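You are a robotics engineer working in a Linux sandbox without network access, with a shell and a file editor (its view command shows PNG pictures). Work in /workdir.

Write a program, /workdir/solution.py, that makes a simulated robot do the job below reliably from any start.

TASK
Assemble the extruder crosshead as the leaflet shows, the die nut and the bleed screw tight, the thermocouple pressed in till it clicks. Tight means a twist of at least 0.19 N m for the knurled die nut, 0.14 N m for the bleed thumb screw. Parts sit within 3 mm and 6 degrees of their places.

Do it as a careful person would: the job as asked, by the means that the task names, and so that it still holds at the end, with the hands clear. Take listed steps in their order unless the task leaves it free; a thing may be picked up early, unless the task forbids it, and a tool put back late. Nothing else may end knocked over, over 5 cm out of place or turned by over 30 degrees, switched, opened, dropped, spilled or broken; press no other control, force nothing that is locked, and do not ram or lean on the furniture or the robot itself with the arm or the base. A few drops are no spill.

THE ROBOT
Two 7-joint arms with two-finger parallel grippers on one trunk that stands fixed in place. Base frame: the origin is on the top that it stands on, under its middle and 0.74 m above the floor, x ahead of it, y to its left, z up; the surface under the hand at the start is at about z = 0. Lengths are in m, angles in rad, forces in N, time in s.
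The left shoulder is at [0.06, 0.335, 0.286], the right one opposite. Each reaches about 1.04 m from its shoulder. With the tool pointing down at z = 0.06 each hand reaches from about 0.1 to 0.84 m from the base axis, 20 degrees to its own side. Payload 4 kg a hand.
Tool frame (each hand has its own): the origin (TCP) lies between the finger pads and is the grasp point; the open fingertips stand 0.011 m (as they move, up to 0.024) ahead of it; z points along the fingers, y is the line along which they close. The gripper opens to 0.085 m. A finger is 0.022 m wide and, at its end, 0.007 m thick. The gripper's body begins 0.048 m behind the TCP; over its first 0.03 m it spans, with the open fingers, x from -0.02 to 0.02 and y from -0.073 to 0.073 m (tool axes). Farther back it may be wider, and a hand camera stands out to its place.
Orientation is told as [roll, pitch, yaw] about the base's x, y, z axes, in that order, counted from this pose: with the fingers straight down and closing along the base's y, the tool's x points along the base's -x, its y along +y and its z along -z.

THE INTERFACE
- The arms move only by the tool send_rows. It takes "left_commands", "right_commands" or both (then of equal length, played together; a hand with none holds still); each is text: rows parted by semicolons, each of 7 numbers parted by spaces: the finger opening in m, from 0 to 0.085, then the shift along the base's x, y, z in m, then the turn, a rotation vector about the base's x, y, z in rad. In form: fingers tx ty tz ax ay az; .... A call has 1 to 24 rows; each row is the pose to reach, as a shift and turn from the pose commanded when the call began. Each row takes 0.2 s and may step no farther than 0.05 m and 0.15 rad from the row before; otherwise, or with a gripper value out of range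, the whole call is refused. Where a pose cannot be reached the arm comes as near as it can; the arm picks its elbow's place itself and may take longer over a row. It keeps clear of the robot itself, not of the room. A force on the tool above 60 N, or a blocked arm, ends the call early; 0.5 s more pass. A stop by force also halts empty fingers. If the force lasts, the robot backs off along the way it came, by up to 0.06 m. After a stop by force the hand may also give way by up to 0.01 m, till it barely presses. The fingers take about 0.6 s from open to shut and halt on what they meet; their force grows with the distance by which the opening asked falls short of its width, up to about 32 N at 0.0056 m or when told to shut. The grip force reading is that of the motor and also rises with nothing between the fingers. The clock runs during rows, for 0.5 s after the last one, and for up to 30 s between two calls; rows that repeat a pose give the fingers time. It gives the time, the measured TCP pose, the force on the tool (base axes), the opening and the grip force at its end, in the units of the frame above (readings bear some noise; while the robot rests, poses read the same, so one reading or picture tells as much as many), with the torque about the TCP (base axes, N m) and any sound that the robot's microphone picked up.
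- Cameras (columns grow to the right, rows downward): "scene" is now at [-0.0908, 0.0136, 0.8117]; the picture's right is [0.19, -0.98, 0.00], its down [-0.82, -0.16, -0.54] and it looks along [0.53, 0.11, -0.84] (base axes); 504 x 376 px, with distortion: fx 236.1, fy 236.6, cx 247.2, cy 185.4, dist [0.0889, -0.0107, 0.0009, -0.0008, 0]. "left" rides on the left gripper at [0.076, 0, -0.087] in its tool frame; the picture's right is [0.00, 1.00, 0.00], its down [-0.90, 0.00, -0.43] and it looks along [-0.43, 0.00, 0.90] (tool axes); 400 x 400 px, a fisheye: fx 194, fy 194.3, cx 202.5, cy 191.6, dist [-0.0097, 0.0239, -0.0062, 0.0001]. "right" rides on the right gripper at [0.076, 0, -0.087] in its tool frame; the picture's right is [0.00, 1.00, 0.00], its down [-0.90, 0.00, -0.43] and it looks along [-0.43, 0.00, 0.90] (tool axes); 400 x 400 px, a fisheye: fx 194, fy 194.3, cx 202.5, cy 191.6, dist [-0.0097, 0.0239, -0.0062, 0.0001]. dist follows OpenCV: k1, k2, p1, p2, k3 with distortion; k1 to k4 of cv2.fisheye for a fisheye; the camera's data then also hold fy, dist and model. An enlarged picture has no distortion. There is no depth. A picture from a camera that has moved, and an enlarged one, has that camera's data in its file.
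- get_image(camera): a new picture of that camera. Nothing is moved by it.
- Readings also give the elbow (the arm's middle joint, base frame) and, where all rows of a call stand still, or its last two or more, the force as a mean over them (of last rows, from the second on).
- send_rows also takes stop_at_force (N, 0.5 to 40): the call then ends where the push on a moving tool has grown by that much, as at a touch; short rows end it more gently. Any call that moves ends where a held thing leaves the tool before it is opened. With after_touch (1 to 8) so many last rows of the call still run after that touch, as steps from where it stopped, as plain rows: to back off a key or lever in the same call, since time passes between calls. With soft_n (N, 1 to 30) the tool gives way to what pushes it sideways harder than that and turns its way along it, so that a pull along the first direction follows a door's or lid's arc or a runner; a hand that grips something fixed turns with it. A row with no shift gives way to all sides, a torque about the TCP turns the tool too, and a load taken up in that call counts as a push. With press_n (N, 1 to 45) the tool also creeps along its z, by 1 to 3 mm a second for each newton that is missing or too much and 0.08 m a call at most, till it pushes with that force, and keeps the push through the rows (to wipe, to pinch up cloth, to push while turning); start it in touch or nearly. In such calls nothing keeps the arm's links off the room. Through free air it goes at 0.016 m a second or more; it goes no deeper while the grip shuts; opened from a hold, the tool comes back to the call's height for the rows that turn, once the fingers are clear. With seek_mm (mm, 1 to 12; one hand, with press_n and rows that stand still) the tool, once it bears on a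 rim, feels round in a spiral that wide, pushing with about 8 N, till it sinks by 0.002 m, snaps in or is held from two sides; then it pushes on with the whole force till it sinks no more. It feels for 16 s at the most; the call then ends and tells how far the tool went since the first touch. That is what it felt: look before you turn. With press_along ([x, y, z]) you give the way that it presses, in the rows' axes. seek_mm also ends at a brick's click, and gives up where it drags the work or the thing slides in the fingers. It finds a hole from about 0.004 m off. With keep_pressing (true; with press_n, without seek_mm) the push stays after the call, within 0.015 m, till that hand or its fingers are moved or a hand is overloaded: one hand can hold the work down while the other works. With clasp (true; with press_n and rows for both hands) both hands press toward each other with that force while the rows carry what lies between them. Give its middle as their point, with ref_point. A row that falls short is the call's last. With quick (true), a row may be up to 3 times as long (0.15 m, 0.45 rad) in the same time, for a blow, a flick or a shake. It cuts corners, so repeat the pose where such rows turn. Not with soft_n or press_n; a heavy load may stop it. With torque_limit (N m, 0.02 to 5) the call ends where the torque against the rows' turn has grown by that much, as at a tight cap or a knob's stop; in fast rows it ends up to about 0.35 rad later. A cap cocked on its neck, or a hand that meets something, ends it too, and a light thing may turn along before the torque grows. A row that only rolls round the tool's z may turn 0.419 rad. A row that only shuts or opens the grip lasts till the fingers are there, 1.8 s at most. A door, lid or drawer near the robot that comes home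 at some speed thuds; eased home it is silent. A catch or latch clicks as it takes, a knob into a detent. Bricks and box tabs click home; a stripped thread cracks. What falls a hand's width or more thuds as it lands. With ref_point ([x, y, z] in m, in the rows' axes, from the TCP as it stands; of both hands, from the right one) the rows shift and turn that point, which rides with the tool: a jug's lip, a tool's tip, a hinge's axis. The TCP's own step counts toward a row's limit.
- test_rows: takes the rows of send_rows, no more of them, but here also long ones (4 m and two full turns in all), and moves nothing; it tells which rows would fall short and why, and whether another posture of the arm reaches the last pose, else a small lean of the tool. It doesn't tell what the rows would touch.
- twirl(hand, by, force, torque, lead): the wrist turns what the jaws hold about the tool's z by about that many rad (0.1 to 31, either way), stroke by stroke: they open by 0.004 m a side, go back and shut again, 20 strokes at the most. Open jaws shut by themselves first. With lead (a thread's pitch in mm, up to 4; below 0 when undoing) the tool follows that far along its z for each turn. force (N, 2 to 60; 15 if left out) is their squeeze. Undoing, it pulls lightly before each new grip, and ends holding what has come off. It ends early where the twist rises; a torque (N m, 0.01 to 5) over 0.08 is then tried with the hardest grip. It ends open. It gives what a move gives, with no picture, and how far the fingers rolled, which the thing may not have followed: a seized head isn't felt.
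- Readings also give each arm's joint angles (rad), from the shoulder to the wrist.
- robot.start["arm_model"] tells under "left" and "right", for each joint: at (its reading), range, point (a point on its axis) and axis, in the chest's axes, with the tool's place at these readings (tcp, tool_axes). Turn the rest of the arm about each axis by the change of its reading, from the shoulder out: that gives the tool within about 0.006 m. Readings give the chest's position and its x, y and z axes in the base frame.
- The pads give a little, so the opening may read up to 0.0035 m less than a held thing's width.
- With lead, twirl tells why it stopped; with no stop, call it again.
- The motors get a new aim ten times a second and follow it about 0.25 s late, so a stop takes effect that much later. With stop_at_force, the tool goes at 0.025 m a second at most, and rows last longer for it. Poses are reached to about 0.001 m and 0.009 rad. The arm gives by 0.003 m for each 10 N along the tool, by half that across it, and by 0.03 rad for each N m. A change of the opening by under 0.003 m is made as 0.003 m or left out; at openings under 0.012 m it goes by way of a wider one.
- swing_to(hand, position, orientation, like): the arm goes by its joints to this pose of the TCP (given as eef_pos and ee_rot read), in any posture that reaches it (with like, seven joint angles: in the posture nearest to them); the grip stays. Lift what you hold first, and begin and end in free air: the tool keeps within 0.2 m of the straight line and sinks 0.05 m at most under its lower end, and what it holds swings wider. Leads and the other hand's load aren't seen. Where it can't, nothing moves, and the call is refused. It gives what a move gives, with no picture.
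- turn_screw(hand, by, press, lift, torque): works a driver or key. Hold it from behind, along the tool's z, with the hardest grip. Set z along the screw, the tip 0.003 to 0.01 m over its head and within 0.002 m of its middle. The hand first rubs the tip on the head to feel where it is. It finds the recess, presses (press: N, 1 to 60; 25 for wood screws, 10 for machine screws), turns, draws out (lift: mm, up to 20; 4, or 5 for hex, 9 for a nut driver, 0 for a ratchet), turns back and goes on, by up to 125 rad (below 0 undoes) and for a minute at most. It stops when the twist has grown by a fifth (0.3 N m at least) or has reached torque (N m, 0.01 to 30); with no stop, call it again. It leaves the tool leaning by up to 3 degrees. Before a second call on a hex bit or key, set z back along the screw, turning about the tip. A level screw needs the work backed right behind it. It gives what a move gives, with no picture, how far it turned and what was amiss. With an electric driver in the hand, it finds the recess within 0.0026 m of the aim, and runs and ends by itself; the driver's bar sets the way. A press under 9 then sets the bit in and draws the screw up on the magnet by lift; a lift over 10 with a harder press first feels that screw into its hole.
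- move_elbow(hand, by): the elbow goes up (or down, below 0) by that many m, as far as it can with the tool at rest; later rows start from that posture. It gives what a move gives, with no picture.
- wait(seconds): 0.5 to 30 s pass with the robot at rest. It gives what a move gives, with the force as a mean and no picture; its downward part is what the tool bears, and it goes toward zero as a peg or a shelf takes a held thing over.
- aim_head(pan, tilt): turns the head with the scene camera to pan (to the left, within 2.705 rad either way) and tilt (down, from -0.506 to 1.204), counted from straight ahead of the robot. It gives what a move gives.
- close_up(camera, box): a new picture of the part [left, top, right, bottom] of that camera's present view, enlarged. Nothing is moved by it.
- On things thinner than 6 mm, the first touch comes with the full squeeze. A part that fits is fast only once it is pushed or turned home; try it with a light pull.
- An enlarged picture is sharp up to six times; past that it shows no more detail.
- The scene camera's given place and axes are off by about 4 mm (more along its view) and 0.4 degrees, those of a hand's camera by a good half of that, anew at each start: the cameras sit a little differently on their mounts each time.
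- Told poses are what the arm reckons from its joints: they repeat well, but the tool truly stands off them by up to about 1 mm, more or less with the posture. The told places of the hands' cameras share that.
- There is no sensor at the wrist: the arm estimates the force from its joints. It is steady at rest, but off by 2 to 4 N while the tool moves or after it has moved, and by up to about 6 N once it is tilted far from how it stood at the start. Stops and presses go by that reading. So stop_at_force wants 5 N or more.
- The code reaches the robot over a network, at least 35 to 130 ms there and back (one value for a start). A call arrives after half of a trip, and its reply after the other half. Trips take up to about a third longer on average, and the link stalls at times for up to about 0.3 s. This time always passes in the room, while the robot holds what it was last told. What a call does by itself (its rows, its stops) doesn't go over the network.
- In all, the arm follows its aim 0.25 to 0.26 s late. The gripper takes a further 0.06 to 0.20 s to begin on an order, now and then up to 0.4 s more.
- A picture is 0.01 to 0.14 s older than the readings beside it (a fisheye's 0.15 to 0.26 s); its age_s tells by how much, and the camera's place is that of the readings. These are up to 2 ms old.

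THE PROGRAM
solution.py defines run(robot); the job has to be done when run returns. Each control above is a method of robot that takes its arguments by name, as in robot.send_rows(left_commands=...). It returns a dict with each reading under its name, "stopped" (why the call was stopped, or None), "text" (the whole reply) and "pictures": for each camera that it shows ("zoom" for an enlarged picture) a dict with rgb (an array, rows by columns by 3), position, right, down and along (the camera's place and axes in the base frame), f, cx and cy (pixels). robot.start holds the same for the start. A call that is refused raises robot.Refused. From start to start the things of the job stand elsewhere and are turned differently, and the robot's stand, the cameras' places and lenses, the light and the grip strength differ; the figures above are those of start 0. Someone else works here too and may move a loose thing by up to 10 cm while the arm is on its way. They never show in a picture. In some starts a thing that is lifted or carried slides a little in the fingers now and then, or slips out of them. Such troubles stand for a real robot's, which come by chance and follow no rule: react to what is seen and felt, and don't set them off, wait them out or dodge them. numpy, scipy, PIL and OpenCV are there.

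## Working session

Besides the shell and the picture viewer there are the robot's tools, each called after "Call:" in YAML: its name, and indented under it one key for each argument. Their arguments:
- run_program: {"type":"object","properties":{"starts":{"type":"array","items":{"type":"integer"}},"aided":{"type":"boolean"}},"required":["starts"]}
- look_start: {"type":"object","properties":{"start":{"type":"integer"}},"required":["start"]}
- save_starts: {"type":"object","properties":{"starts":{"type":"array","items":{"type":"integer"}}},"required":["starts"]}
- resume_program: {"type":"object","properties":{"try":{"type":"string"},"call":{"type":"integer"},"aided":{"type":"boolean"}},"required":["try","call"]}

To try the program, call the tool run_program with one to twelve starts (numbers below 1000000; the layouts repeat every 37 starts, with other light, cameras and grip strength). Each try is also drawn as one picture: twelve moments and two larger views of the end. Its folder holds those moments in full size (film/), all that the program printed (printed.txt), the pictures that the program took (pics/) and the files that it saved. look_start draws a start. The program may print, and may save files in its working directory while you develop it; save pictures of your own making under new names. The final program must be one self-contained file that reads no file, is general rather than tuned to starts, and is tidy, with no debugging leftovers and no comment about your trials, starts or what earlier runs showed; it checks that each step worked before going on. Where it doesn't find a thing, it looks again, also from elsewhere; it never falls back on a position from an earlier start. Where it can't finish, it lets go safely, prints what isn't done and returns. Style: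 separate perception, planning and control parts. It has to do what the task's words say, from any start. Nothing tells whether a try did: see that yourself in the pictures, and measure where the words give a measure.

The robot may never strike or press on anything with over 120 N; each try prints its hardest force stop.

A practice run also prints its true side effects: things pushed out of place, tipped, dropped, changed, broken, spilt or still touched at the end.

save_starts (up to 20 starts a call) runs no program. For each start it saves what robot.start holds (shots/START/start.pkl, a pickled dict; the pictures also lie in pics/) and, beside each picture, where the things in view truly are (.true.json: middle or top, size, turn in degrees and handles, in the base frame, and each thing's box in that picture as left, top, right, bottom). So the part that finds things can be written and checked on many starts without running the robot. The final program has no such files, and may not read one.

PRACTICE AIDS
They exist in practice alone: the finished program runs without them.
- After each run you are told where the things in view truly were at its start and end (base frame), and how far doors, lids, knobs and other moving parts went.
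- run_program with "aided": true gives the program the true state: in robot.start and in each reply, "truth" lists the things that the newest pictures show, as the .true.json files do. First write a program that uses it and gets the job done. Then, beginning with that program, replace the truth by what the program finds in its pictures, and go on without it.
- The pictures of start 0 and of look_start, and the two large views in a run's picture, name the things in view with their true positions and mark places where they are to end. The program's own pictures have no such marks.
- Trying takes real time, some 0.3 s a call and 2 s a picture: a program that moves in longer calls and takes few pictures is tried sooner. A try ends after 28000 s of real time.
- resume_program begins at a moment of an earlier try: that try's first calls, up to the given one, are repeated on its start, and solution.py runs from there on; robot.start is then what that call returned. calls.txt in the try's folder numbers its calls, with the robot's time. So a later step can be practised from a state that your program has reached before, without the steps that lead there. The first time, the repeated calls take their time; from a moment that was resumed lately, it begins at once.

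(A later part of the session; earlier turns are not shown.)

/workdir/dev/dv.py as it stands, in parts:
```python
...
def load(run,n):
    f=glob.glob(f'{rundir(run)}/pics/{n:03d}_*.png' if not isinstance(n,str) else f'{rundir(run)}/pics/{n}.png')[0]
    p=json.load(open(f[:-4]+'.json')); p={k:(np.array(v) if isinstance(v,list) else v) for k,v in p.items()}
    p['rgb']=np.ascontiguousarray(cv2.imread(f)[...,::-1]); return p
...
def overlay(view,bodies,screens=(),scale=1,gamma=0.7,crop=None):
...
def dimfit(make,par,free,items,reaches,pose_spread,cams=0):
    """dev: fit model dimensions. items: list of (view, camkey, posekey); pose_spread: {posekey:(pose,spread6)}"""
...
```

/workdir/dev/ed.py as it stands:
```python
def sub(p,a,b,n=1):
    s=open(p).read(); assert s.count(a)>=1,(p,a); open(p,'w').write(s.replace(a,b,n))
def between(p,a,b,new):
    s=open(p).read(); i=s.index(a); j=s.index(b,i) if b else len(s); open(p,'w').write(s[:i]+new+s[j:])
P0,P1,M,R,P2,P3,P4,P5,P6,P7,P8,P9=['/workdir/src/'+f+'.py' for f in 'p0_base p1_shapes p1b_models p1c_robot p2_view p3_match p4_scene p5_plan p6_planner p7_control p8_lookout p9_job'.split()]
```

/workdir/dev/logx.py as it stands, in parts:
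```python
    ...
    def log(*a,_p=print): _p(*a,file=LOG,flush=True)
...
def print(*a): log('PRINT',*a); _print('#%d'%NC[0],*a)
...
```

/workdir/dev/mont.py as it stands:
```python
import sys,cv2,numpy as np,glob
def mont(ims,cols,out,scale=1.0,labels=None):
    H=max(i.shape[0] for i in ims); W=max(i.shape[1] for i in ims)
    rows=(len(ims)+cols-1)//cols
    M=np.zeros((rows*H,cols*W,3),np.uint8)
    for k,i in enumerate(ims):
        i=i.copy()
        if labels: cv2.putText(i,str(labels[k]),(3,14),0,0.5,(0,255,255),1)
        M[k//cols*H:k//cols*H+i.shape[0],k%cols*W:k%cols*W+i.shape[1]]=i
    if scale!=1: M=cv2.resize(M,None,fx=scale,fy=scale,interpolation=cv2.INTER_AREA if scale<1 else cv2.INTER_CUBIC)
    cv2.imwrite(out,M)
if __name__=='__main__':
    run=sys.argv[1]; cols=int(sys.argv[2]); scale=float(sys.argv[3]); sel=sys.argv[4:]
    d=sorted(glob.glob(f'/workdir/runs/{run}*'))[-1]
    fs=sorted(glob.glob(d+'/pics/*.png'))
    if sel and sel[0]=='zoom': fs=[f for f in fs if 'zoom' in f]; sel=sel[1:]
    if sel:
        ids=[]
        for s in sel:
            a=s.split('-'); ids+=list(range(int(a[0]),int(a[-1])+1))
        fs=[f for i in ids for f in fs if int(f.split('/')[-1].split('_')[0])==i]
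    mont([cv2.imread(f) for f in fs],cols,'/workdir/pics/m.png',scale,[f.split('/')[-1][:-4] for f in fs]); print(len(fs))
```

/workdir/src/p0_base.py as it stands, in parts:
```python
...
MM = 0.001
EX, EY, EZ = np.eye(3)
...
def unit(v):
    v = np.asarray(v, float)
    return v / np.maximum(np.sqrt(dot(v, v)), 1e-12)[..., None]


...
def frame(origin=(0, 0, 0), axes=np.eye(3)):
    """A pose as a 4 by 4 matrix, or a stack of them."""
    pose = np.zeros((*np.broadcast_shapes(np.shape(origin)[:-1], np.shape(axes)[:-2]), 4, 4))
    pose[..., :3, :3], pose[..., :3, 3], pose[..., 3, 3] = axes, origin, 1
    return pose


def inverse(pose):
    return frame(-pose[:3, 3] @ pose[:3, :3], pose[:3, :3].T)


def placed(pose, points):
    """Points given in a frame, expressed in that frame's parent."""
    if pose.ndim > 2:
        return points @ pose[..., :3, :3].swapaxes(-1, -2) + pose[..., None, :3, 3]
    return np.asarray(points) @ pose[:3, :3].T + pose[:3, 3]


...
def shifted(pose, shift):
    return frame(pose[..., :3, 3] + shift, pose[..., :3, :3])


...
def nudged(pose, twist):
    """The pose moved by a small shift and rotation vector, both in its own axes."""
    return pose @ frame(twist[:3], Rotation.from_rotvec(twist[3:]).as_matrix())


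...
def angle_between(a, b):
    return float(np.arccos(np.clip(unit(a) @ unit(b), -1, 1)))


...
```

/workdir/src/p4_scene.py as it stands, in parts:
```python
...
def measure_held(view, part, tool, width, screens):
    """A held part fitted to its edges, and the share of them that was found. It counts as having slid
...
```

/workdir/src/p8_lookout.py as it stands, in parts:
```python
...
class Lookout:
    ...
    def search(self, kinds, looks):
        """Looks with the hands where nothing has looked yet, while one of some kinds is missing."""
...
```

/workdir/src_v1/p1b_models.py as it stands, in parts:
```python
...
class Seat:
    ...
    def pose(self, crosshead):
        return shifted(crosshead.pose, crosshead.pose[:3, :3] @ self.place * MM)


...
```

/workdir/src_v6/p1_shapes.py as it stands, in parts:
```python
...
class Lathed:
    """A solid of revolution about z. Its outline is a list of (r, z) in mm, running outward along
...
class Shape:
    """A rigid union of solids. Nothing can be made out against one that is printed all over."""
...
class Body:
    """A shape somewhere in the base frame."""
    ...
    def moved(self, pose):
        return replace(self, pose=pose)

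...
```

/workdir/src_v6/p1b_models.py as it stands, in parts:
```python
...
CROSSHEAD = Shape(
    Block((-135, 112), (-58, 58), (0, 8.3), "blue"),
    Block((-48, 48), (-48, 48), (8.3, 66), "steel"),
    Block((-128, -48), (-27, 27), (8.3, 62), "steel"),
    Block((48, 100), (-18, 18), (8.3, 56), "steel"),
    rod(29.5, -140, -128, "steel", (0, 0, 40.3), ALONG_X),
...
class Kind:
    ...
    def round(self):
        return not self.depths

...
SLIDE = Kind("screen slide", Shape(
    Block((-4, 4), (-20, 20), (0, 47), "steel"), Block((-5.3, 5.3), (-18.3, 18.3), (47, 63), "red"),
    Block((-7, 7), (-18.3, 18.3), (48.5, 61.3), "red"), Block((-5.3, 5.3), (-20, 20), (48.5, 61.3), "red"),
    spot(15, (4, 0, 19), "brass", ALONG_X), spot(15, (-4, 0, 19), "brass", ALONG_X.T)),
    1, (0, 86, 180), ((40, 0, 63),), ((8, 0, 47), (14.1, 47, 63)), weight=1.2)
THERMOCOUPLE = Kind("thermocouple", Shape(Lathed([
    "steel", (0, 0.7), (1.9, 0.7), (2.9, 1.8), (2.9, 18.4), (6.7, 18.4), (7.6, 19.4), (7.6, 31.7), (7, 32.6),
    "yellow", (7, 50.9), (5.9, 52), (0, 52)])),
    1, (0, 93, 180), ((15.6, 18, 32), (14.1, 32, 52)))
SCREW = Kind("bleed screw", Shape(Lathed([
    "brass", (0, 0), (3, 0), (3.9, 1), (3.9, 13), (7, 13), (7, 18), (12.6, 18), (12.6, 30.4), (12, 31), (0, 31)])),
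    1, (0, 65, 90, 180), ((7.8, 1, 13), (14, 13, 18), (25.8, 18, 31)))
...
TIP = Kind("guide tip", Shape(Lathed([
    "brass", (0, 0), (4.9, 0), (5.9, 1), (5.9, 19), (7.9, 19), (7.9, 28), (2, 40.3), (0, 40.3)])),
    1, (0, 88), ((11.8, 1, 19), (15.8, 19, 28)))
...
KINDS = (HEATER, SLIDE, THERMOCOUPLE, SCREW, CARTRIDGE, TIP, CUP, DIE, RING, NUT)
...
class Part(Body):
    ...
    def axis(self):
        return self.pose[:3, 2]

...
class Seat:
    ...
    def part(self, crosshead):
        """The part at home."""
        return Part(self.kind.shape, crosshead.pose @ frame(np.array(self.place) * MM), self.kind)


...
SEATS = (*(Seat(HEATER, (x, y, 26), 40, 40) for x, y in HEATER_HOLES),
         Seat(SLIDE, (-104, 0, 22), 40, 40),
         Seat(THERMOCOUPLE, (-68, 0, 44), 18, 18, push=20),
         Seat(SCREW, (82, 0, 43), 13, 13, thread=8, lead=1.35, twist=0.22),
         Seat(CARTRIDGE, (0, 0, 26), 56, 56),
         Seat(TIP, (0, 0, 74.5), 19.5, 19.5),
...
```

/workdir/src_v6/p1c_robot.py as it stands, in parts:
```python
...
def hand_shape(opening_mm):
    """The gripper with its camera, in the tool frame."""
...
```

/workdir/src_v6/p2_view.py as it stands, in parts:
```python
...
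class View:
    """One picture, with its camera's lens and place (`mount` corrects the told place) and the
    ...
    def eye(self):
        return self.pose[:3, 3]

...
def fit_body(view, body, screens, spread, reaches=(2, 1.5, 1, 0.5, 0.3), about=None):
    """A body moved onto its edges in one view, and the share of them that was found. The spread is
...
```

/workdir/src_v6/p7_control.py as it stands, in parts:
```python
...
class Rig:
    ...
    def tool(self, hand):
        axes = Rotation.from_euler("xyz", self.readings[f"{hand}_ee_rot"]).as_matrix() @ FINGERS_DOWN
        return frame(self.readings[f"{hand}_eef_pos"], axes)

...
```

```bash
cd /workdir/dev; export OMP_NUM_THREADS=1 OPENBLAS_NUM_THREADS=1; cat > t87.py <<'E'
"""per-step errors of holds"""
from t72 import *
H=pickle.load(open(sys.argv[1],'rb'))
for c in H:
    X=Body(CROSSHEAD,c['cal'][0]); grip=None; out=[]
    for s in c['steps']:
        K=KINDS[s['kind']]; tool=s['tool']; M=c['cal'][1][s['h']]; v=View(s['pic'],M,[Body(hand_shape(round(s['w']/MM)),tool)]); fit=[SEATS[k].part(X) for k in s['fitted']]
        p=Part(K.shape,tool@inverse(s['grip'] if grip is None else grip),K)
        if grip is None: p=p.moved(shifted(p.pose,placed(v.pose@inverse(v.told@s['old']),p.middle)-p.middle))
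        p0=p; p,sup=measure_held(v,p,tool,s['w'],[X,*fit]); grip=inverse(p.pose)@tool
        ray=unit(p.middle-v.eye); up=np.cross(ray,tool[:3,1]); d=(p.middle-p0.middle)*1000; e='?'
        if s['true']:
            x=c['ref']; cam=shifted(v.told@nudged(np.eye(4),np.r_[x[:3]*MM,x[3:6]*.004]),x[6:]*MM); to=cam@inverse(v.pose); ep=(placed(to,p.middle)-np.array(s['true']['centre']))*1000
            e='%.1f,%.1f t%.0f/%d'%(ep@ray,ep@up,np.degrees(np.arccos(p.axis[2])),s['true']['tilt'])
        out.append('#%d mv %.1f,%.1f err %s s%.2f'%(s['i'],d@ray,d@up,e,sup))
    print(c['name'][9:],'dip%.0f'%np.degrees(np.arcsin(-ray[2])),' | '.join(out))
E
python3 t87.py holds_t.pkl
```

```text
15 dip16 #240 mv 0.1,-0.4 err -0.6,0.7 t93/92 s0.77 | #244 mv -0.1,-0.6 err -1.1,-0.2 t0/1 s0.82 | #246 mv -0.1,-0.1 err -1.8,-0.1 t0/0 s0.88
33 dip1 #172 mv -0.0,-0.3 err -0.5,0.1 t94/93 s0.60 | #177 mv 0.8,-1.4 err -1.6,-0.7 t0/1 s0.77 | #179 mv -0.0,-0.1 err -1.6,-0.5 t0/1 s0.67
33 dip15 #241 mv 0.1,-0.0 err -1.7,-0.1 t93/92 s0.71 | #245 mv 0.0,-0.4 err -1.3,0.8 t1/1 s0.58 | #247 mv -0.2,-1.1 err -1.7,-1.2 t1/1 s0.76
33 dip13 #268 mv -0.0,0.4 err -1.3,-0.2 t93/93 s0.82 | #272 mv -0.0,-0.5 err -2.4,0.2 t1/0 s0.72 | #274 mv 0.0,-0.1 err -2.3,-0.9 t1/0 s0.75
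35 dip65 #160 mv 2.6,0.5 err 2.6,1.4 t95/92 s0.85 | #165 mv -0.0,-0.3 err 2.4,0.6 t0/4 s0.50 | #167 mv -0.0,-0.1 err 3.2,0.6 t0/3 s0.44
36 dip66 #208 mv 0.0,-0.0 err -0.9,0.3 t94/93 s0.73 | #212 mv -0.0,0.2 err 0.2,0.1 t0/2 s0.55 | #214 mv -0.0,-0.0 err -0.2,0.8 t0/2 s0.56
40 dip16 #163 mv 0.0,-0.1 err -0.2,0.1 t93/92 s0.67 | #167 mv -0.0,-0.3 err 0.4,-0.2 t0/3 s0.63 | #169 mv -0.1,0.1 err -0.2,-0.1 t1/2 s0.63
40 dip13 #193 mv -0.0,-0.0 err 0.8,1.0 t93/93 s0.77 | #197 mv -0.1,-0.2 err 0.1,-0.0 t0/1 s0.76 | #199 mv -0.1,0.1 err 0.4,-0.5 t0/1 s0.70
49 dip65 #169 mv 0.0,0.3 err 1.6,0.7 t93/93 s0.74 | #181 mv 0.0,0.4 err 0.8,0.2 t0/1 s0.75 | #183 mv -0.0,0.2 err 1.1,0.8 t0/1 s0.87
50 dip31 #155 mv -0.1,0.1 err -0.4,0.1 t2/1 s0.72 | #158 mv -0.1,-0.1 err -0.3,-0.6 t1/2 s0.77 | #160 mv -0.1,0.1 err -0.5,-1.0 t0/2 s0.76
51 dip15 #185 mv -0.1,0.1 err 0.8,1.2 t93/93 s0.66 | #189 mv -0.1,-0.3 err 0.3,-0.1 t0/1 s0.67 | #191 mv -2.4,-0.1 err -1.7,0.1 t1/1 s0.80
58 dip1 #187 mv 0.1,-0.1 err 0.7,0.6 t94/93 s0.73 | #191 mv -0.1,-0.4 err 1.2,0.2 t1/2 s0.78 | #193 mv -2.9,-0.4 err -1.9,-0.7 t0/2 s0.86
58 dip0 #214 mv 0.0,0.1 err -1.4,1.3 t94/93 s0.67 | #218 mv 0.0,-0.3 err -0.3,-0.3 t0/2 s0.67 | #220 mv -0.0,-0.3 err -0.4,-0.0 t0/2 s0.80
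58 dip0 #241 mv -0.0,0.4 err -0.6,-0.3 t94/93 s0.67 | #245 mv -0.1,-0.3 err 0.5,-0.7 t0/1 s0.76 | #247 mv -0.1,0.1 err 0.3,-0.1 t0/0 s0.82
10 dip14 #175 mv -0.0,0.3 err -0.0,-0.1 t94/93 s0.85 | #180 mv -3.0,-1.5 err -2.3,-0.1 t1/1 s0.91 | #182 mv 0.0,0.1 err -2.2,-0.8 t0/1 s0.83
11 dip1 #155 mv -0.0,0.2 err -0.2,0.8 t93/93 s0.52 | #158 mv -0.1,-0.5 err 0.2,-0.9 t0/1 s0.52 | #160 mv -0.0,-0.2 err 0.2,-0.3 t0/1 s0.60
16 dip79 #295 mv -0.1,0.9 err 0.5,0.2 t94/93 s0.74 | #300 mv 0.0,0.4 err 0.9,1.3 t0/1 s0.89 | #302 mv 0.1,0.4 err 0.0,1.3 t0/1 s0.97
16 dip66 #413 mv 0.1,0.8 err 1.0,0.2 t93/92 s0.70 | #417 mv 0.0,0.3 err 1.1,-0.3 t0/1 s0.73 | #419 mv -0.0,0.0 err 0.8,0.8 t1/1 s0.81
31 dip65 #168 mv 0.0,-0.2 err -0.1,0.6 t95/92 s0.80 | #172 mv 0.0,0.0 err -0.9,0.9 t1/3 s0.80 | #174 mv 0.0,0.1 err -0.8,1.3 t0/3 s0.80
31 dip16 #228 mv -0.0,-0.1 err 3.2,1.4 t93/92 s0.72 | #232 mv -0.1,-0.2 err 2.5,-0.9 t1/1 s0.66 | #234 mv -0.0,-0.1 err 2.1,-1.0 t0/1 s0.71
34 dip1 #200 mv -0.1,-0.3 err -0.0,0.1 t93/93 s0.62 | #205 mv -0.1,-0.5 err -0.2,-0.1 t0/0 s0.74 | #207 mv -0.0,-0.2 err 0.6,-0.2 t0/1 s0.87
72 dip66 #173 mv 0.0,0.3 err 0.9,0.4 t94/93 s0.69 | #177 mv 0.0,0.1 err -0.3,0.9 t0/2 s0.66 | #179 mv -0.0,-0.0 err -0.3,0.6 t0/2 s0.63
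8 dip79 #198 mv 0.0,0.0 err -0.4,0.2 t94/93 s0.70 | #202 mv 0.1,-0.8 err -0.1,0.5 t0/2 s0.76 | #204 mv 0.0,-0.1 err -0.5,0.3 t1/2 s0.73
86 dip78 #267 mv -0.1,0.2 err 2.9,1.0 t94/93 s0.81 | #274 mv -0.0,0.2 err 2.3,1.2 t0/2 s0.96 | #276 mv -0.0,0.0 err 1.8,0.5 t0/2 s0.98
88 dip14 #185 mv 0.0,-0.1 err -0.0,0.6 t93/93 s0.76 | #189 mv -3.1,-1.5 err -3.1,0.0 t0/0 s0.83 | #191 mv 0.0,0.4 err -3.1,0.4 t0/0 s0.76
88 dip1 #245 mv -0.0,-0.4 err 0.5,1.5 t94/93 s0.75 | #249 mv -3.5,-1.1 err -2.3,0.3 t0/2 s0.71 | #251 mv -0.0,0.1 err -2.9,-0.8 t0/1 s0.75
9 dip13 #213 mv -0.0,-0.1 err 0.1,0.3 t93/93 s0.68 | #216 mv -0.1,-0.4 err -0.6,0.4 t1/2 s0.80 | #218 mv -0.1,-0.1 err -0.1,0.5 t1/1 s0.83
```

```bash
cd /workdir/dev; export OMP_NUM_THREADS=1 OPENBLAS_NUM_THREADS=1; sed -n 40,75p dv.py; cat > t88.py <<'E'
from t72 import *
H=pickle.load(open('holds_t.pkl','rb')); ims=[]
for c in H:
    X=Body(CROSSHEAD,c['cal'][0]); grip=None
    for s in c['steps']:
        K=KINDS[s['kind']]; tool=s['tool']; M=c['cal'][1][s['h']]; v=View(s['pic'],M,[Body(hand_shape(round(s['w']/MM)),tool)]); fit=[SEATS[k].part(X) for k in s['fitted']]
        p=Part(K.shape,tool@inverse(s['grip'] if grip is None else grip),K)
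        if grip is None: p=p.moved(shifted(p.pose,placed(v.pose@inverse(v.told@s['old']),p.middle)-p.middle))
        p0=p; p,sup=measure_held(v,p,tool,s['w'],[X,*fit]); grip=inverse(p.pose)@tool
        if (c['name'][9:],s['i']) in (('88',189),('10',180),('58',193),('88',249)):
            scr=[X,*fit,Body(hand_shape(round(s['w']/MM)-4),tool)]; ray=unit(p.middle-v.eye)
            q=p.moved(shifted(p.pose,-((p.middle-p0.middle)@ray)*ray))
            ims+=[overlay(v,[q],scr,4,crop=520),overlay(v,[p],scr,4,crop=520)]
h=max(i.shape[0] for i in ims); cv2.imwrite('/workdir/pics/m.png',np.hstack([np.pad(i,((0,h-i.shape[0]),(0,0),(0,0))) for i in ims[:6]]))
E
python3 t88.py
```

```text
    """dev: fit model dimensions. items: list of (view, camkey, posekey); pose_spread: {posekey:(pose,spread6)}"""
    pk=list(pose_spread); ck=sorted({c for _,c,_ in items if c is not None}); par=dict(par)
    poses={k:v[0] for k,v in pose_spread.items()}; mounts={c:np.eye(4) for c in ck}; mounts[None]=np.eye(4)
    acc=np.zeros(6*len(pk)+6*len(ck)+len(free))
    sp=np.r_[np.concatenate([pose_spread[k][1] for k in pk]),np.tile([.002]*3+[.004]*3,len(ck)),[2.0]*len(free)]
    for reach in reaches:
        sh=make(par); lines=[]
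        for v,c,k in items: v.pose=v.told@mounts[c]; lines.append(Outline(v,Body(sh,poses[k]),getattr(v,'screens',()),reach))
        off,w=map(np.concatenate,zip(*(l.matches() for l in lines))); scale=np.concatenate([np.full(len(l.points),max(.5,l.reach/4)) for l in lines])
        J=np.zeros((len(off),len(sp))); i0=0
        alt=[make({**par,f:par[f]+0.02}) for f in free]
        for l,(v,c,k) in zip(lines,items):
            s=slice(i0,i0+len(l.points)); i0=s.stop
            if not len(l.points): continue
            def d(pts,P,C): return ((v.project(placed(P,pts),C)-l.pixels)*l.normals).sum(1)
            for j in range(6):
                e=np.zeros(6); a=6*pk.index(k)+j; e[j]=sp[a]*.01; J[s,a]=d(l.points,nudged(poses[k],e),v.pose)/.01
                if c is not None: a=6*len(pk)+6*ck.index(c)+j; e[j]=sp[a]*.01; J[s,a]=d(l.points,poses[k],nudged(v.pose,e))/.01
            from scipy.spatial import cKDTree
            eye=local(poses[k],v.eye); spc=max(4*l.grain,.8*MM)
            for j,a in enumerate(alt):
                p,t=a.edges(eye,spc); i=cKDTree(p).query(l.points)[1]; dd=p[i]-l.points; dd-=t[i]*(dd*t[i]).sum(1)[:,None]
                dd[np.linalg.norm(dd,axis=1)>5e-5]=0
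                J[s,len(sp)-len(free)+j]=d(l.points+dd,poses[k],v.pose)/.01
        ch=np.zeros(len(sp))
        for _ in range(8):
            r=off-J@ch; tr=0.1*w/(scale**2+r**2)/(1+(r/(3*scale))**2); H=J.T*tr@J+np.eye(len(sp)); ch=np.linalg.solve(H,J.T*tr@off-acc/sp)
        ch*=sp; acc+=ch
        for i,k in enumerate(pk): poses[k]=nudged(poses[k],ch[6*i:6*i+6])
        for i,c in enumerate(ck): mounts[c]=nudged(mounts[c],ch[6*len(pk)+6*i:][:6])
        for i,f in enumerate(free): par[f]+=ch[len(sp)-len(free)+i]
    sd=np.sqrt(np.diag(np.linalg.inv(H)))*sp
    print('rms px',np.sqrt(np.median(r[w>.5]**2)),' '.join('%s=%.2f(%.2f)'%(f,par[f],sd[len(sp)-len(free)+i]) for i,f in enumerate(free)))
    for v,c,k in items: v.pose=v.told@mounts[c]
    return par,poses,mounts
KEY=dict(zip(['heater','slide','thermo','screw','flow','tip','cup','extrusion','ring','nut'],KINDS))
```

View /workdir/pics/m.png

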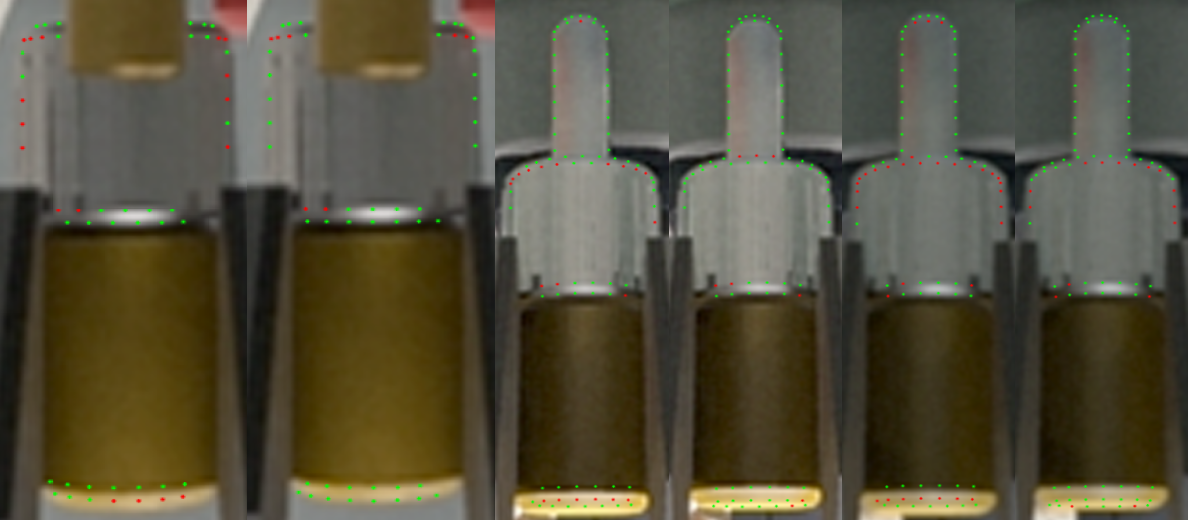

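```bash
cd /workdir/dev; export OMP_NUM_THREADS=1 OPENBLAS_NUM_THREADS=1; cat > t89.py <<'E'
"""depth bias of a free fit; saves items with poses corrected by truth"""
from t72 import *
H=pickle.load(open('holds.pkl','rb')); B=defaultdict(list); items=defaultdict(list)
for c in H:
    X=Body(CROSSHEAD,c['cal'][0]); grip=None
    for s in c['steps']:
        K=KINDS[s['kind']]; tool=s['tool']; M=c['cal'][1][s['h']]; v=View(s['pic'],M,[Body(hand_shape(round(s['w']/MM)),tool)]); fit=[SEATS[k].part(X) for k in s['fitted']]
        p=Part(K.shape,tool@inverse(s['grip'] if grip is None else grip),K)
        if grip is None: p=p.moved(shifted(p.pose,placed(v.pose@inverse(v.told@s['old']),p.middle)-p.middle))
        p,sup=measure_held(v,p,tool,s['w'],[X,*fit]); grip=inverse(p.pose)@tool
        if not s['true'] or sup<.5 or abs(np.degrees(np.arccos(p.axis[2]))-s['true']['tilt'])>3: continue
        ray=unit(p.middle-v.eye); x=c['ref']; cam=shifted(v.told@nudged(np.eye(4),np.r_[x[:3]*MM,x[3:6]*.004]),x[6:]*MM); to=cam@inverse(v.pose); t=np.array(s['true']['centre'])
        if K is SLIDE: t=t+p.middle-placed(p.pose,.0315*EZ)
        scr=[X,*fit,Body(hand_shape(round(s['w']/MM)-4),tool)]
        q=p.moved(shifted(p.pose,-((placed(to,p.middle)-t)@ray)*ray))
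        f,su=fit_body(v,q,scr,(3*MM,.7*MM,3*MM,.03,.004,.015),about=frame(q.middle,tool[:3,:3]))
        a=np.degrees(angle_between(ray,p.axis)); B[K.name,'end' if abs(a-90)>45 else 'side'].append((f.middle-q.middle)@ray*1000)
        if K in (THERMOCOUPLE,TIP,SCREW): items[K.name].append((s['pic'],M,tool,s['w'],q.pose,X.pose,s['fitted'],c['name'],s['i']))
for k,b in sorted(B.items()): print(k,len(b),'%.1f +- %.1f'%(np.median(b),np.std(b)))
pickle.dump(dict(items),open('items.pkl','wb'))
E
python3 t89.py; sed -n '/^class Lathed/,/^def /p' ../src/p1_shapes.py
```

```text
('bleed screw', 'end') 27 -0.6 +- 0.7
('bleed screw', 'side') 27 1.1 +- 0.4
('cartridge heater', 'end') 228 0.4 +- 0.5
('cartridge heater', 'side') 39 0.5 +- 0.5
('die cup', 'end') 42 1.2 +- 0.5
('die cup', 'side') 9 0.9 +- 0.9
('die nut', 'end') 36 0.4 +- 0.4
('die nut', 'side') 9 0.3 +- 0.3
('extrusion die', 'end') 42 0.9 +- 0.5
('extrusion die', 'side') 6 1.9 +- 0.5
('flow cartridge', 'end') 51 0.4 +- 0.5
('flow cartridge', 'side') 3 -0.1 +- 0.2
('guide tip', 'end') 48 0.6 +- 0.7
('screen slide', 'end') 60 0.9 +- 0.6
('screen slide', 'side') 9 1.0 +- 0.6
('thermocouple', 'end') 24 0.1 +- 0.5
('thermocouple', 'side') 54 -1.0 +- 0.9
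('thrust ring', 'end') 18 1.2 +- 0.5
('thrust ring', 'side') 27 1.1 +- 0.6
class Lathed:
    """A solid of revolution about z. Its outline is a list of (r, z) in mm, running outward along
    the underside, up and back in; a material's name in the list holds for the faces after it."""

    def __init__(self, outline, pose=np.eye(4)):
        corners, materials, material = [], [], "black"
        for item in outline:
            if isinstance(item, str):
                material = item
            else:
                corners.append(item)
                materials.append(MATERIALS.index(material))
        corners = np.array(corners, float) * MM
        middle = (corners[:, 1].min() + corners[:, 1].max()) / 2
        self.pose = pose @ frame((0, 0, middle))
        self.corners = corners - (0, middle)
        self.materials = np.array(materials[1:])
        self.runs = np.diff(self.corners, axis=0)
        self.normals = unit(self.runs)[:, ::-1] * (1, -1)
        self.offsets = (self.normals * self.corners[:-1]).sum(1)
        self.radius, self.half = np.linalg.norm(self.corners, axis=1).max(), self.corners.max(0)[[0, 0, 1]]

    def distance(self, points):
        r, z = np.hypot(points[:, 0], points[:, 1]), points[:, 2]
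        (r0, z0), (dr, dz) = self.corners[:-1].T[..., None], self.runs.T[..., None]
        share = np.clip(((r - r0) * dr + (z - z0) * dz) / (dr * dr + dz * dz), 0, 1)
        gap = np.sqrt(((r - r0 - share * dr) ** 2 + (z - z0 - share * dz) ** 2).min(0))
        crossed = ((z0 > z) != (z0 + dz > z)) & (r < r0 + (z - z0) * dr / np.where(dz == 0, 1, dz))
        return np.where(crossed.sum(0) % 2, -gap, gap)

    def hit(self, origins, rays):
        (a, b), (r0, z0), (dr, dz) = self.normals.T, self.corners[:-1].T, self.runs.T
        (ox, oy, oz), (dx, dy, dh) = origins.T[..., None], rays.T[..., None]
        height = self.offsets - b * oz
        qa = a * a * (dx * dx + dy * dy) - (b * dh) ** 2
        qb = a * a * (ox * dx + oy * dy) + b * dh * height
        qc = a * a * (ox * ox + oy * oy) - height ** 2
        root = np.sqrt(np.maximum(qb * qb - qa * qc, 0))
        t = (np.stack([root, -root]) - qb) / np.where(np.abs(qa) < 1e-12, 1e-12, qa)
        r, z = np.hypot(ox + t * dx, oy + t * dy), oz + t * dh
        share = ((r - r0) * dr + (z - z0) * dz) / (dr * dr + dz * dz)
        on_face = (t > 0) & (share >= 0) & (share <= 1) & (np.abs(a * r + b * z - self.offsets) < 1e-6)
        t = np.where(on_face, t, np.inf).min(0)
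        face, ranges = t.argmin(1), t.min(1)
        outward = unit((origins + np.minimum(ranges, 10)[:, None] * rays)[:, :2])
        return ranges, np.c_[outward * a[face, None], b[face]], self.materials[face]

    def edges(self, eye, spacing):
        """Points on the rims and on the outline as seen from the eye, and their directions."""
        points, directions = [], []
        for r, z in np.unique(self.corners[self.corners[:, 0] > 0], axis=0):
            angles = np.linspace(0, 2 * np.pi, max(12, int(2 * np.pi * r / spacing)), endpoint=False)
            points.append(np.c_[r * np.cos(angles), r * np.sin(angles), np.full(len(angles), z)])
            directions.append(np.c_[-np.sin(angles), np.cos(angles), 0 * angles])
        aside, bearing = np.hypot(eye[0], eye[1]), np.arctan2(eye[1], eye[0])
        for start, run, (a, b), offset in zip(self.corners, self.runs, self.normals, self.offsets):
            count = int(np.linalg.norm(run) / spacing)
            if count and a * aside > abs(offset - b * eye[2]):
                r, z = (start + (np.arange(count)[:, None] + 0.5) / count * run).T
                for angle in bearing + np.arccos((offset - b * eye[2]) / (a * aside)) * np.array([-1, 1]):
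                    side = np.array([np.cos(angle), np.sin(angle), 0])
                    points.append(r[:, None] * side + z[:, None] * EZ)
                    directions.append(np.tile(unit(run[0] * side + run[1] * EZ), (count, 1)))
        return np.vstack(points), np.vstack(directions)

    def skin(self, spacing):
        rings = [start + share * run for start, run in zip(self.corners, self.runs)
                 for share in np.linspace(0, 1, int(np.ceil(np.linalg.norm(run) / spacing)), endpoint=False)]
        return np.array([(r * np.cos(angle), r * np.sin(angle), z) for r, z in rings
                         for angle in np.linspace(0, 2 * np.pi, max(6, int(7 * r / spacing)), endpoint=False)])


def rod(radius, bottom, top, material="black", at=(0, 0, 0), axes=np.eye(3)):
```

```bash
cd /workdir/dev; export OMP_NUM_THREADS=1 OPENBLAS_NUM_THREADS=1; cat > t90.py <<'E'
from t72 import *
I=pickle.load(open('items.pkl','rb'))['thermocouple']
def make(p): return Shape(Lathed(["steel",(0,p['z0']),(p['r0'],p['z0']),(p['rp'],p['z1']),(p['rp'],p['z2']),(p['r2'],p['z2']),(p['rc'],p['z3']),(p['rc'],p['z4']),(p['ry'],p['z5']),"yellow",(p['ry'],p['z6']),(p['r7'],p['z7']),(0,p['z7'])]))
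par=dict(z0=.7,r0=1.9,rp=2.9,z1=1.8,z2=18.4,r2=6.7,rc=7.6,z3=19.4,z4=31.7,ry=7,z5=32.6,z6=50.9,r7=5.9,z7=52)
items=[]; ps={}
for k,(pic,M,tool,w,P,X,fitted,name,i) in enumerate(I):
    v=View(pic,M,[Body(hand_shape(round(w/MM)),tool)]); v.told=v.pose; X=Body(CROSSHEAD,X); v.screens=[X,*(SEATS[j].part(X) for j in fitted),Body(hand_shape(round(w/MM)-4),tool)]
    ray=unit(P[:3,3]+.026*P[:3,2]-v.eye); P=shifted(P,.5*MM*ray)
    # spin the part so that its x lies in the plane of the sight line
    z=P[:3,2]; x=unit(ray-z*(ray@z)); P=frame(P[:3,3],np.c_[x,np.cross(z,x),z]); side=abs(ray@z)<.7
    items.append((v,None,k)); ps[k]=(P,np.array([.25*MM if side else .7*MM,.7*MM,.7*MM if side else .25*MM,.02,.004,1e-4]))
par,poses,_=dimfit(make,par,[f for f in par if f!='z7'],items,(1*MM,.6*MM,.5*MM,.4*MM,.3*MM,.3*MM),ps)
sh=make(par); ims=[overlay(items[k][0],[Body(sh,poses[k])],items[k][0].screens,4,crop=500) for k in (1,4,40,43,55,16)]
print(np.mean([(inverse(ps[k][0])@poses[k])[:3,3]*1000 for k in ps],0))
h=max(i.shape[0] for i in ims); cv2.imwrite('/workdir/pics/m.png',np.hstack([np.pad(i,((0,h-i.shape[0]),(0,0),(0,0))) for i in ims]))
E
python3 t90.py
```

```text
rms px 0.4552693035516177 z0=0.63(0.32) r0=2.42(0.76) rp=2.98(0.04) z1=0.98(0.12) z2=18.29(0.14) r2=7.25(0.80) rc=8.04(0.05) z3=18.50(0.07) z4=31.49(0.07) ry=7.07(0.04) z5=32.46(0.08) z6=50.83(0.06) r7=5.96(0.05)
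[-0.0035 -0.0068  0.143 ]
```

View /workdir/pics/m.png

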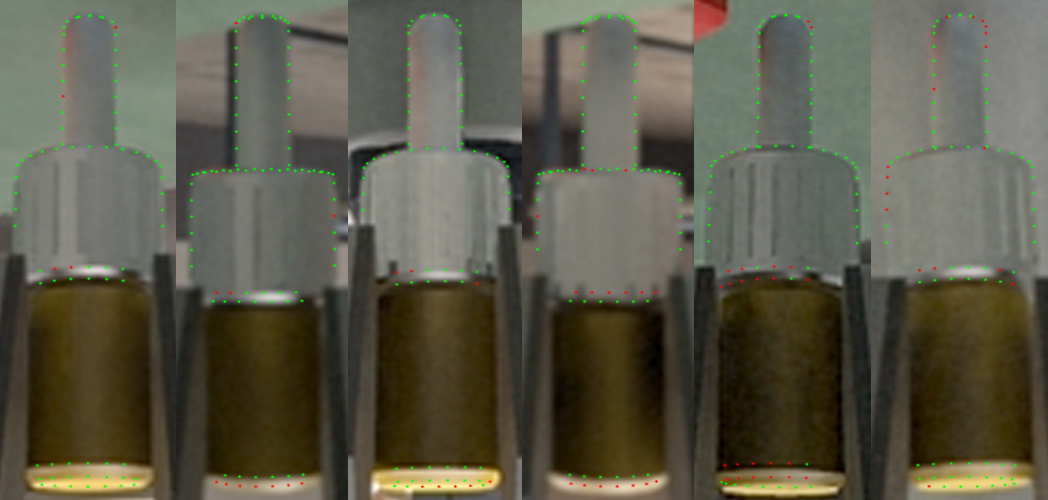

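```bash
cd /workdir/dev; export OMP_NUM_THREADS=1 OPENBLAS_NUM_THREADS=1; python3 - <<'E'
from ed import *
sub(M,'''"steel", (0, 0.7), (1.9, 0.7), (2.9, 1.8), (2.9, 18.4), (6.7, 18.4), (7.6, 19.4), (7.6, 31.7), (7, 32.6),
    "yellow", (7, 50.9), (5.9, 52), (0, 52)])),''','''"steel", (0, 0.2), (1.9, 0.2), (3, 1.2), (3, 18.3), (8, 18.3), (8, 31.6), (7, 32.5),
    "yellow", (7, 51), (6, 52.1), (0, 52.1)])),''')
E
sed -i "s/^H=pickle.load(open('holds.pkl','rb'))/H=pickle.load(open(sys.argv[1] if len(sys.argv)>1 else 'holds.pkl','rb'))/; s/^pickle.dump(dict(items)/len(sys.argv)>1 or pickle.dump(dict(items)/" t89.py; python3 t89.py holds_t.pkl; python3 t87.py holds_t.pkl | sed 's/#[0-9]* //g'
```

```text
('thermocouple', 'end') 25 0.8 +- 0.9
('thermocouple', 'side') 54 0.3 +- 0.7
15 dip16 mv 2.6,-0.2 err 1.9,0.8 t93/92 s0.88 | mv -1.2,-0.8 err 0.3,-0.3 t0/1 s0.95 | mv 0.0,0.1 err -0.3,0.0 t0/0 s0.95
33 dip1 mv 0.0,-0.2 err -0.4,-0.1 t94/93 s0.69 | mv 2.2,-1.1 err -0.1,-0.6 t0/1 s0.96 | mv -0.0,-0.1 err -0.2,-0.4 t0/1 s0.87
33 dip14 mv 3.9,0.4 err 2.1,0.1 t93/92 s0.82 | mv -0.1,-0.2 err 2.5,1.1 t1/1 s0.68 | mv -0.0,-0.2 err 2.3,0.0 t1/1 s0.75
33 dip13 mv 1.8,0.7 err 0.5,-0.1 t93/93 s0.82 | mv -0.0,-0.2 err -0.5,0.7 t1/0 s0.69 | mv 0.1,-0.4 err -0.3,-0.7 t1/0 s0.78
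35 dip65 mv 0.0,0.2 err 0.3,1.1 t95/92 s0.65 | mv 0.0,0.2 err 0.1,0.8 t0/4 s0.49 | mv 0.0,-0.1 err 0.9,0.8 t0/3 s0.53
36 dip66 mv 0.1,-0.1 err -0.7,0.3 t94/93 s0.70 | mv 0.0,0.1 err 0.4,0.1 t0/2 s0.56 | mv -0.0,-0.0 err 0.1,0.8 t1/2 s0.69
40 dip16 mv 0.1,-0.1 err -0.1,-0.1 t93/92 s0.57 | mv 0.0,-0.2 err 0.5,-0.2 t0/3 s0.61 | mv 0.0,0.1 err 0.0,-0.1 t0/2 s0.67
40 dip13 mv 0.1,0.1 err 1.0,0.9 t93/93 s0.82 | mv 0.0,-0.2 err 0.3,-0.1 t0/1 s0.85 | mv -0.0,0.2 err 0.7,-0.4 t1/1 s0.88
49 dip65 mv -0.0,0.4 err 1.8,0.9 t93/93 s0.80 | mv 0.0,0.4 err 0.9,0.4 t1/1 s0.85 | mv 0.0,-0.0 err 1.3,0.8 t0/1 s0.89
50 dip31 mv -0.0,0.1 err -0.2,-0.1 t2/1 s0.68 | mv -0.0,-0.1 err -0.1,-0.7 t0/2 s0.68 | mv -0.0,0.2 err -0.1,-1.0 t0/2 s0.78
51 dip15 mv 0.0,0.3 err 1.0,1.2 t93/93 s0.67 | mv -0.0,-0.1 err 0.5,0.0 t0/1 s0.79 | mv -0.0,0.0 err 1.0,0.4 t1/1 s0.88
58 dip1 mv 0.1,-0.1 err 0.7,0.3 t94/93 s0.74 | mv 0.0,-0.3 err 1.3,0.1 t1/2 s0.80 | mv -0.0,-0.2 err 1.1,-0.6 t1/2 s0.87
58 dip0 mv 0.0,0.1 err -1.4,1.0 t94/93 s0.74 | mv -0.1,0.1 err -0.4,-0.0 t1/2 s0.80 | mv 1.5,-0.6 err 1.1,-0.0 t0/2 s0.92
58 dip0 mv 2.4,1.5 err 1.8,0.5 t94/93 s0.75 | mv -1.7,-1.3 err 1.3,-0.8 t1/1 s0.89 | mv -0.1,0.1 err 1.1,-0.1 t0/0 s0.97
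10 dip14 mv 0.1,0.4 err 0.1,-0.1 t94/93 s0.80 | mv -0.1,-0.3 err 0.8,1.1 t0/1 s0.75 | mv 0.5,-0.9 err 1.3,-0.6 t0/1 s0.90
11 dip1 mv -0.7,1.1 err -0.9,1.5 t93/93 s0.62 | mv 0.7,-1.4 err 0.3,-1.1 t0/1 s0.79 | mv 0.0,-0.2 err 0.4,-0.4 t0/1 s0.74
16 dip79 mv -0.0,0.4 err 0.8,-0.3 t94/93 s0.62 | mv 0.1,0.9 err 1.3,1.4 t0/1 s0.84 | mv 0.1,0.3 err 0.5,1.3 t0/1 s0.85
16 dip66 mv 0.0,0.1 err 1.1,-0.4 t93/92 s0.56 | mv 0.9,1.4 err 2.1,0.1 t0/1 s0.75 | mv -0.0,-0.3 err 1.8,0.8 t0/1 s0.79
31 dip65 mv 0.0,-0.2 err 0.1,0.7 t95/92 s0.71 | mv -0.0,0.1 err -0.8,1.1 t0/3 s0.71 | mv 0.0,0.1 err -0.6,1.4 t0/3 s0.81
31 dip16 mv -1.7,0.6 err 1.6,1.9 t93/92 s0.93 | mv -0.1,0.1 err 0.8,-0.1 t1/1 s0.86 | mv -0.0,-0.1 err 0.5,-0.1 t1/1 s0.95
34 dip1 mv -0.1,-0.3 err -0.0,-0.1 t93/93 s0.71 | mv -0.0,-0.2 err -0.1,-0.1 t0/0 s0.87 | mv 0.0,-0.3 err 0.7,-0.2 t0/1 s0.87
72 dip66 mv 0.1,0.3 err 1.1,0.5 t94/93 s0.60 | mv -0.0,0.2 err -0.1,1.1 t0/2 s0.58 | mv -0.0,0.0 err -0.2,0.8 t0/2 s0.70
8 dip79 mv -0.0,-0.0 err -0.3,0.2 t95/93 s0.71 | mv 0.0,0.0 err -0.1,1.3 t1/2 s0.67 | mv 0.0,-0.1 err -0.5,1.0 t1/2 s0.64
86 dip78 mv -0.0,0.1 err 3.2,1.0 t94/93 s0.72 | mv 0.0,0.2 err 2.6,1.1 t0/2 s0.89 | mv 0.0,0.1 err 2.1,0.5 t1/2 s0.87
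88 dip14 mv 0.1,0.1 err 0.1,0.6 t93/93 s0.78 | mv -0.5,-1.3 err -0.4,0.2 t0/0 s0.89 | mv 0.0,0.4 err -0.4,0.6 t0/0 s0.90
88 dip1 mv -0.0,-0.3 err 0.5,1.4 t94/93 s0.70 | mv -2.2,-1.0 err -1.0,0.3 t0/2 s0.80 | mv -0.0,0.1 err -1.6,-0.7 t0/1 s0.98
9 dip13 mv 0.1,-0.0 err 0.2,0.3 t93/93 s0.70 | mv 0.0,-0.4 err -0.4,0.4 t1/2 s0.95 | mv 0.0,-0.1 err 0.3,0.5 t1/1 s0.91
```

```bash
cd /workdir/runs; for d in 013_start* 014_start* 015_start*; do python3 - $d <<'E'
import sys,re
L=open(sys.argv[1]+'/log.txt').read().split('\n')
for k,l in enumerate(L):
    if l.strip().startswith('lower') and '[' in l:
        nxt=[]
        for m in L[k+1:k+22]:
            if m.startswith('====') or 'leg ' in m: break
            if "'stop_at_force': 14" in m: nxt.append('push')
            if 'seek_mm' in m: nxt.append('SEEK')
            if 'went since' in m: nxt.append(m.split(':')[1].strip())
            if 'SEEK' in nxt and 'stopped in' in m and 'force on the tool changed' not in m: nxt.append(m.split(':')[1].strip()[:30])
            if 'measure_seated' in m: nxt.append('seen '+re.search(r'\[(.*?)\]',m)[1].split()[-1]+' '+m[-4:]); break
            if 'PRINT' in m: nxt.append(m[-22:]); break
        if 'push' in nxt or 'SEEK' in nxt: print(sys.argv[1],l.split('s ',1)[1],*nxt)
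E
done
```

```text
014_start33 thermocouple [ 0.5  0.1 17.3] SEEK [-0.0007, 0.0017, -0.0132] it sank and bears again, or is ngers as it was taken.
014_start33 thermocouple [-0.4 -0.4 18.1] SEEK [-0.0007, -0.0008, -0.0022] couple does not go in.
014_start33 thermocouple [ 0.3  0.4 17.7] SEEK [0.0008, -0.0018, -0.0184] it sank and bears again, or is seen -0.1 0.81
014_start33 bleed screw [-0.1  0.1 11.8] SEEK [0.0001, 0.0001, -0.0001] it sank and bears again, or is seen 8.8 0.76
014_start36 screen slide [-0.7  0.4 39.9] SEEK [-0.0025, 0.0, -0.04] it sank and bears again, or is  slide does not go in.
014_start40 thermocouple [ 0.1 -0.1 16.7] SEEK [-0.0027, -0.0006, -0.0026] couple does not go in.
014_start49 thermocouple [ 0.4 -0.2 17.7] SEEK [-0.0001, -0.0003, -0.0003] seen 0.3 0.89
014_start50 thermocouple [ 0.9 -0.7 17.2] SEEK [-0.0002, 0.0006, -0.0152] it sank and bears again, or is seen 1.2 0.85
014_start50 flow cartridge [ 0.6 -0.6 54.9] SEEK [0.003, -0.003, -0.0036] tridge does not go in.
014_start51 thermocouple [-0.8  0.7 17.7] SEEK [0.0038, -0.0006, -0.0183] it sank and bears again, or is couple does not go in.
014_start58 thermocouple [ 0.8  0.  17.2] SEEK [-0.0042, -0.0004, -0.0034] couple does not go in.
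014_start58 thermocouple [ 0.9 -0.  16.5] SEEK [-0.0008, -0.0014, -0.003] ngers as it was taken.
015_start10 thermocouple [-0.6 -0.4 18. ] push SEEK [0.0026, -0.0001, -0.0188] it sank and bears again, or is seen -0. 0.83
015_start16 thermocouple [-0.8 -0.9  5.9] push SEEK [0.0044, 0.0009, -0.0045] seen 3.9 0.57
015_start16 thermocouple [ 0.2 -0.3 15.9] push SEEK [0.0098, 0.0026, -0.0238] it sank and bears again, or is seen 0.2 0.39
015_start31 thermocouple [ 0.5  0.1 18. ] push SEEK [0.0055, 0.0006, -0.0087] the held thing left the tool;  ed out of the fingers.
015_start65 bleed screw [ 0.6 -0.2 13. ] push SEEK [-0.0012, 0.0004, -0.0046] it sank and bears again, or is seen 8.9 0.91
015_start72 thermocouple [-0.1  0.2 17.4] push seen -0.6 0.77
015_start8 thermocouple [ 0.4 -0.4 17. ] push seen -0.3 0.95
015_start8 bleed screw [-0.3 -0.6 15. ] push seen 6.7 0.90
015_start8 guide tip [ 0.9 -0.2 12.5] push SEEK [-0.0018, 0.0019, -0.0208] it sank and bears again, or is seen -0.1 0.55
015_start86 cartridge heater [ 0.4  0.4 39.4] push SEEK [-0.0009, 0.0001, -0.0008] heater does not go in.
015_start86 screen slide [-0.2  0.9 38.7] push SEEK [-0.0008, -0.0044, -0.04] it sank and bears again, or is seen 8.4 0.54
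015_start86 die cup [ 0.7 -0.6  5.4] push SEEK [0.0016, -0.0008, -0.0009] it sank and bears again, or is seen 0.3 0.37
015_start88 thermocouple [-0.6 -0.2 17.5] push SEEK [0.0041, 0.0004, -0.0068] seen 18.2 0.34
015_start88 thermocouple [-0.8  0.2 17.1] push SEEK [0.0002, -0.001, -0.0018] it sank and bears again, or is seen 1.4 0.74
015_start88 guide tip [ 0.2 -0.4 13.4] push SEEK [-0.0031, 0.0028, -0.0202] it sank and bears again, or is seen 0.5 0.94
```

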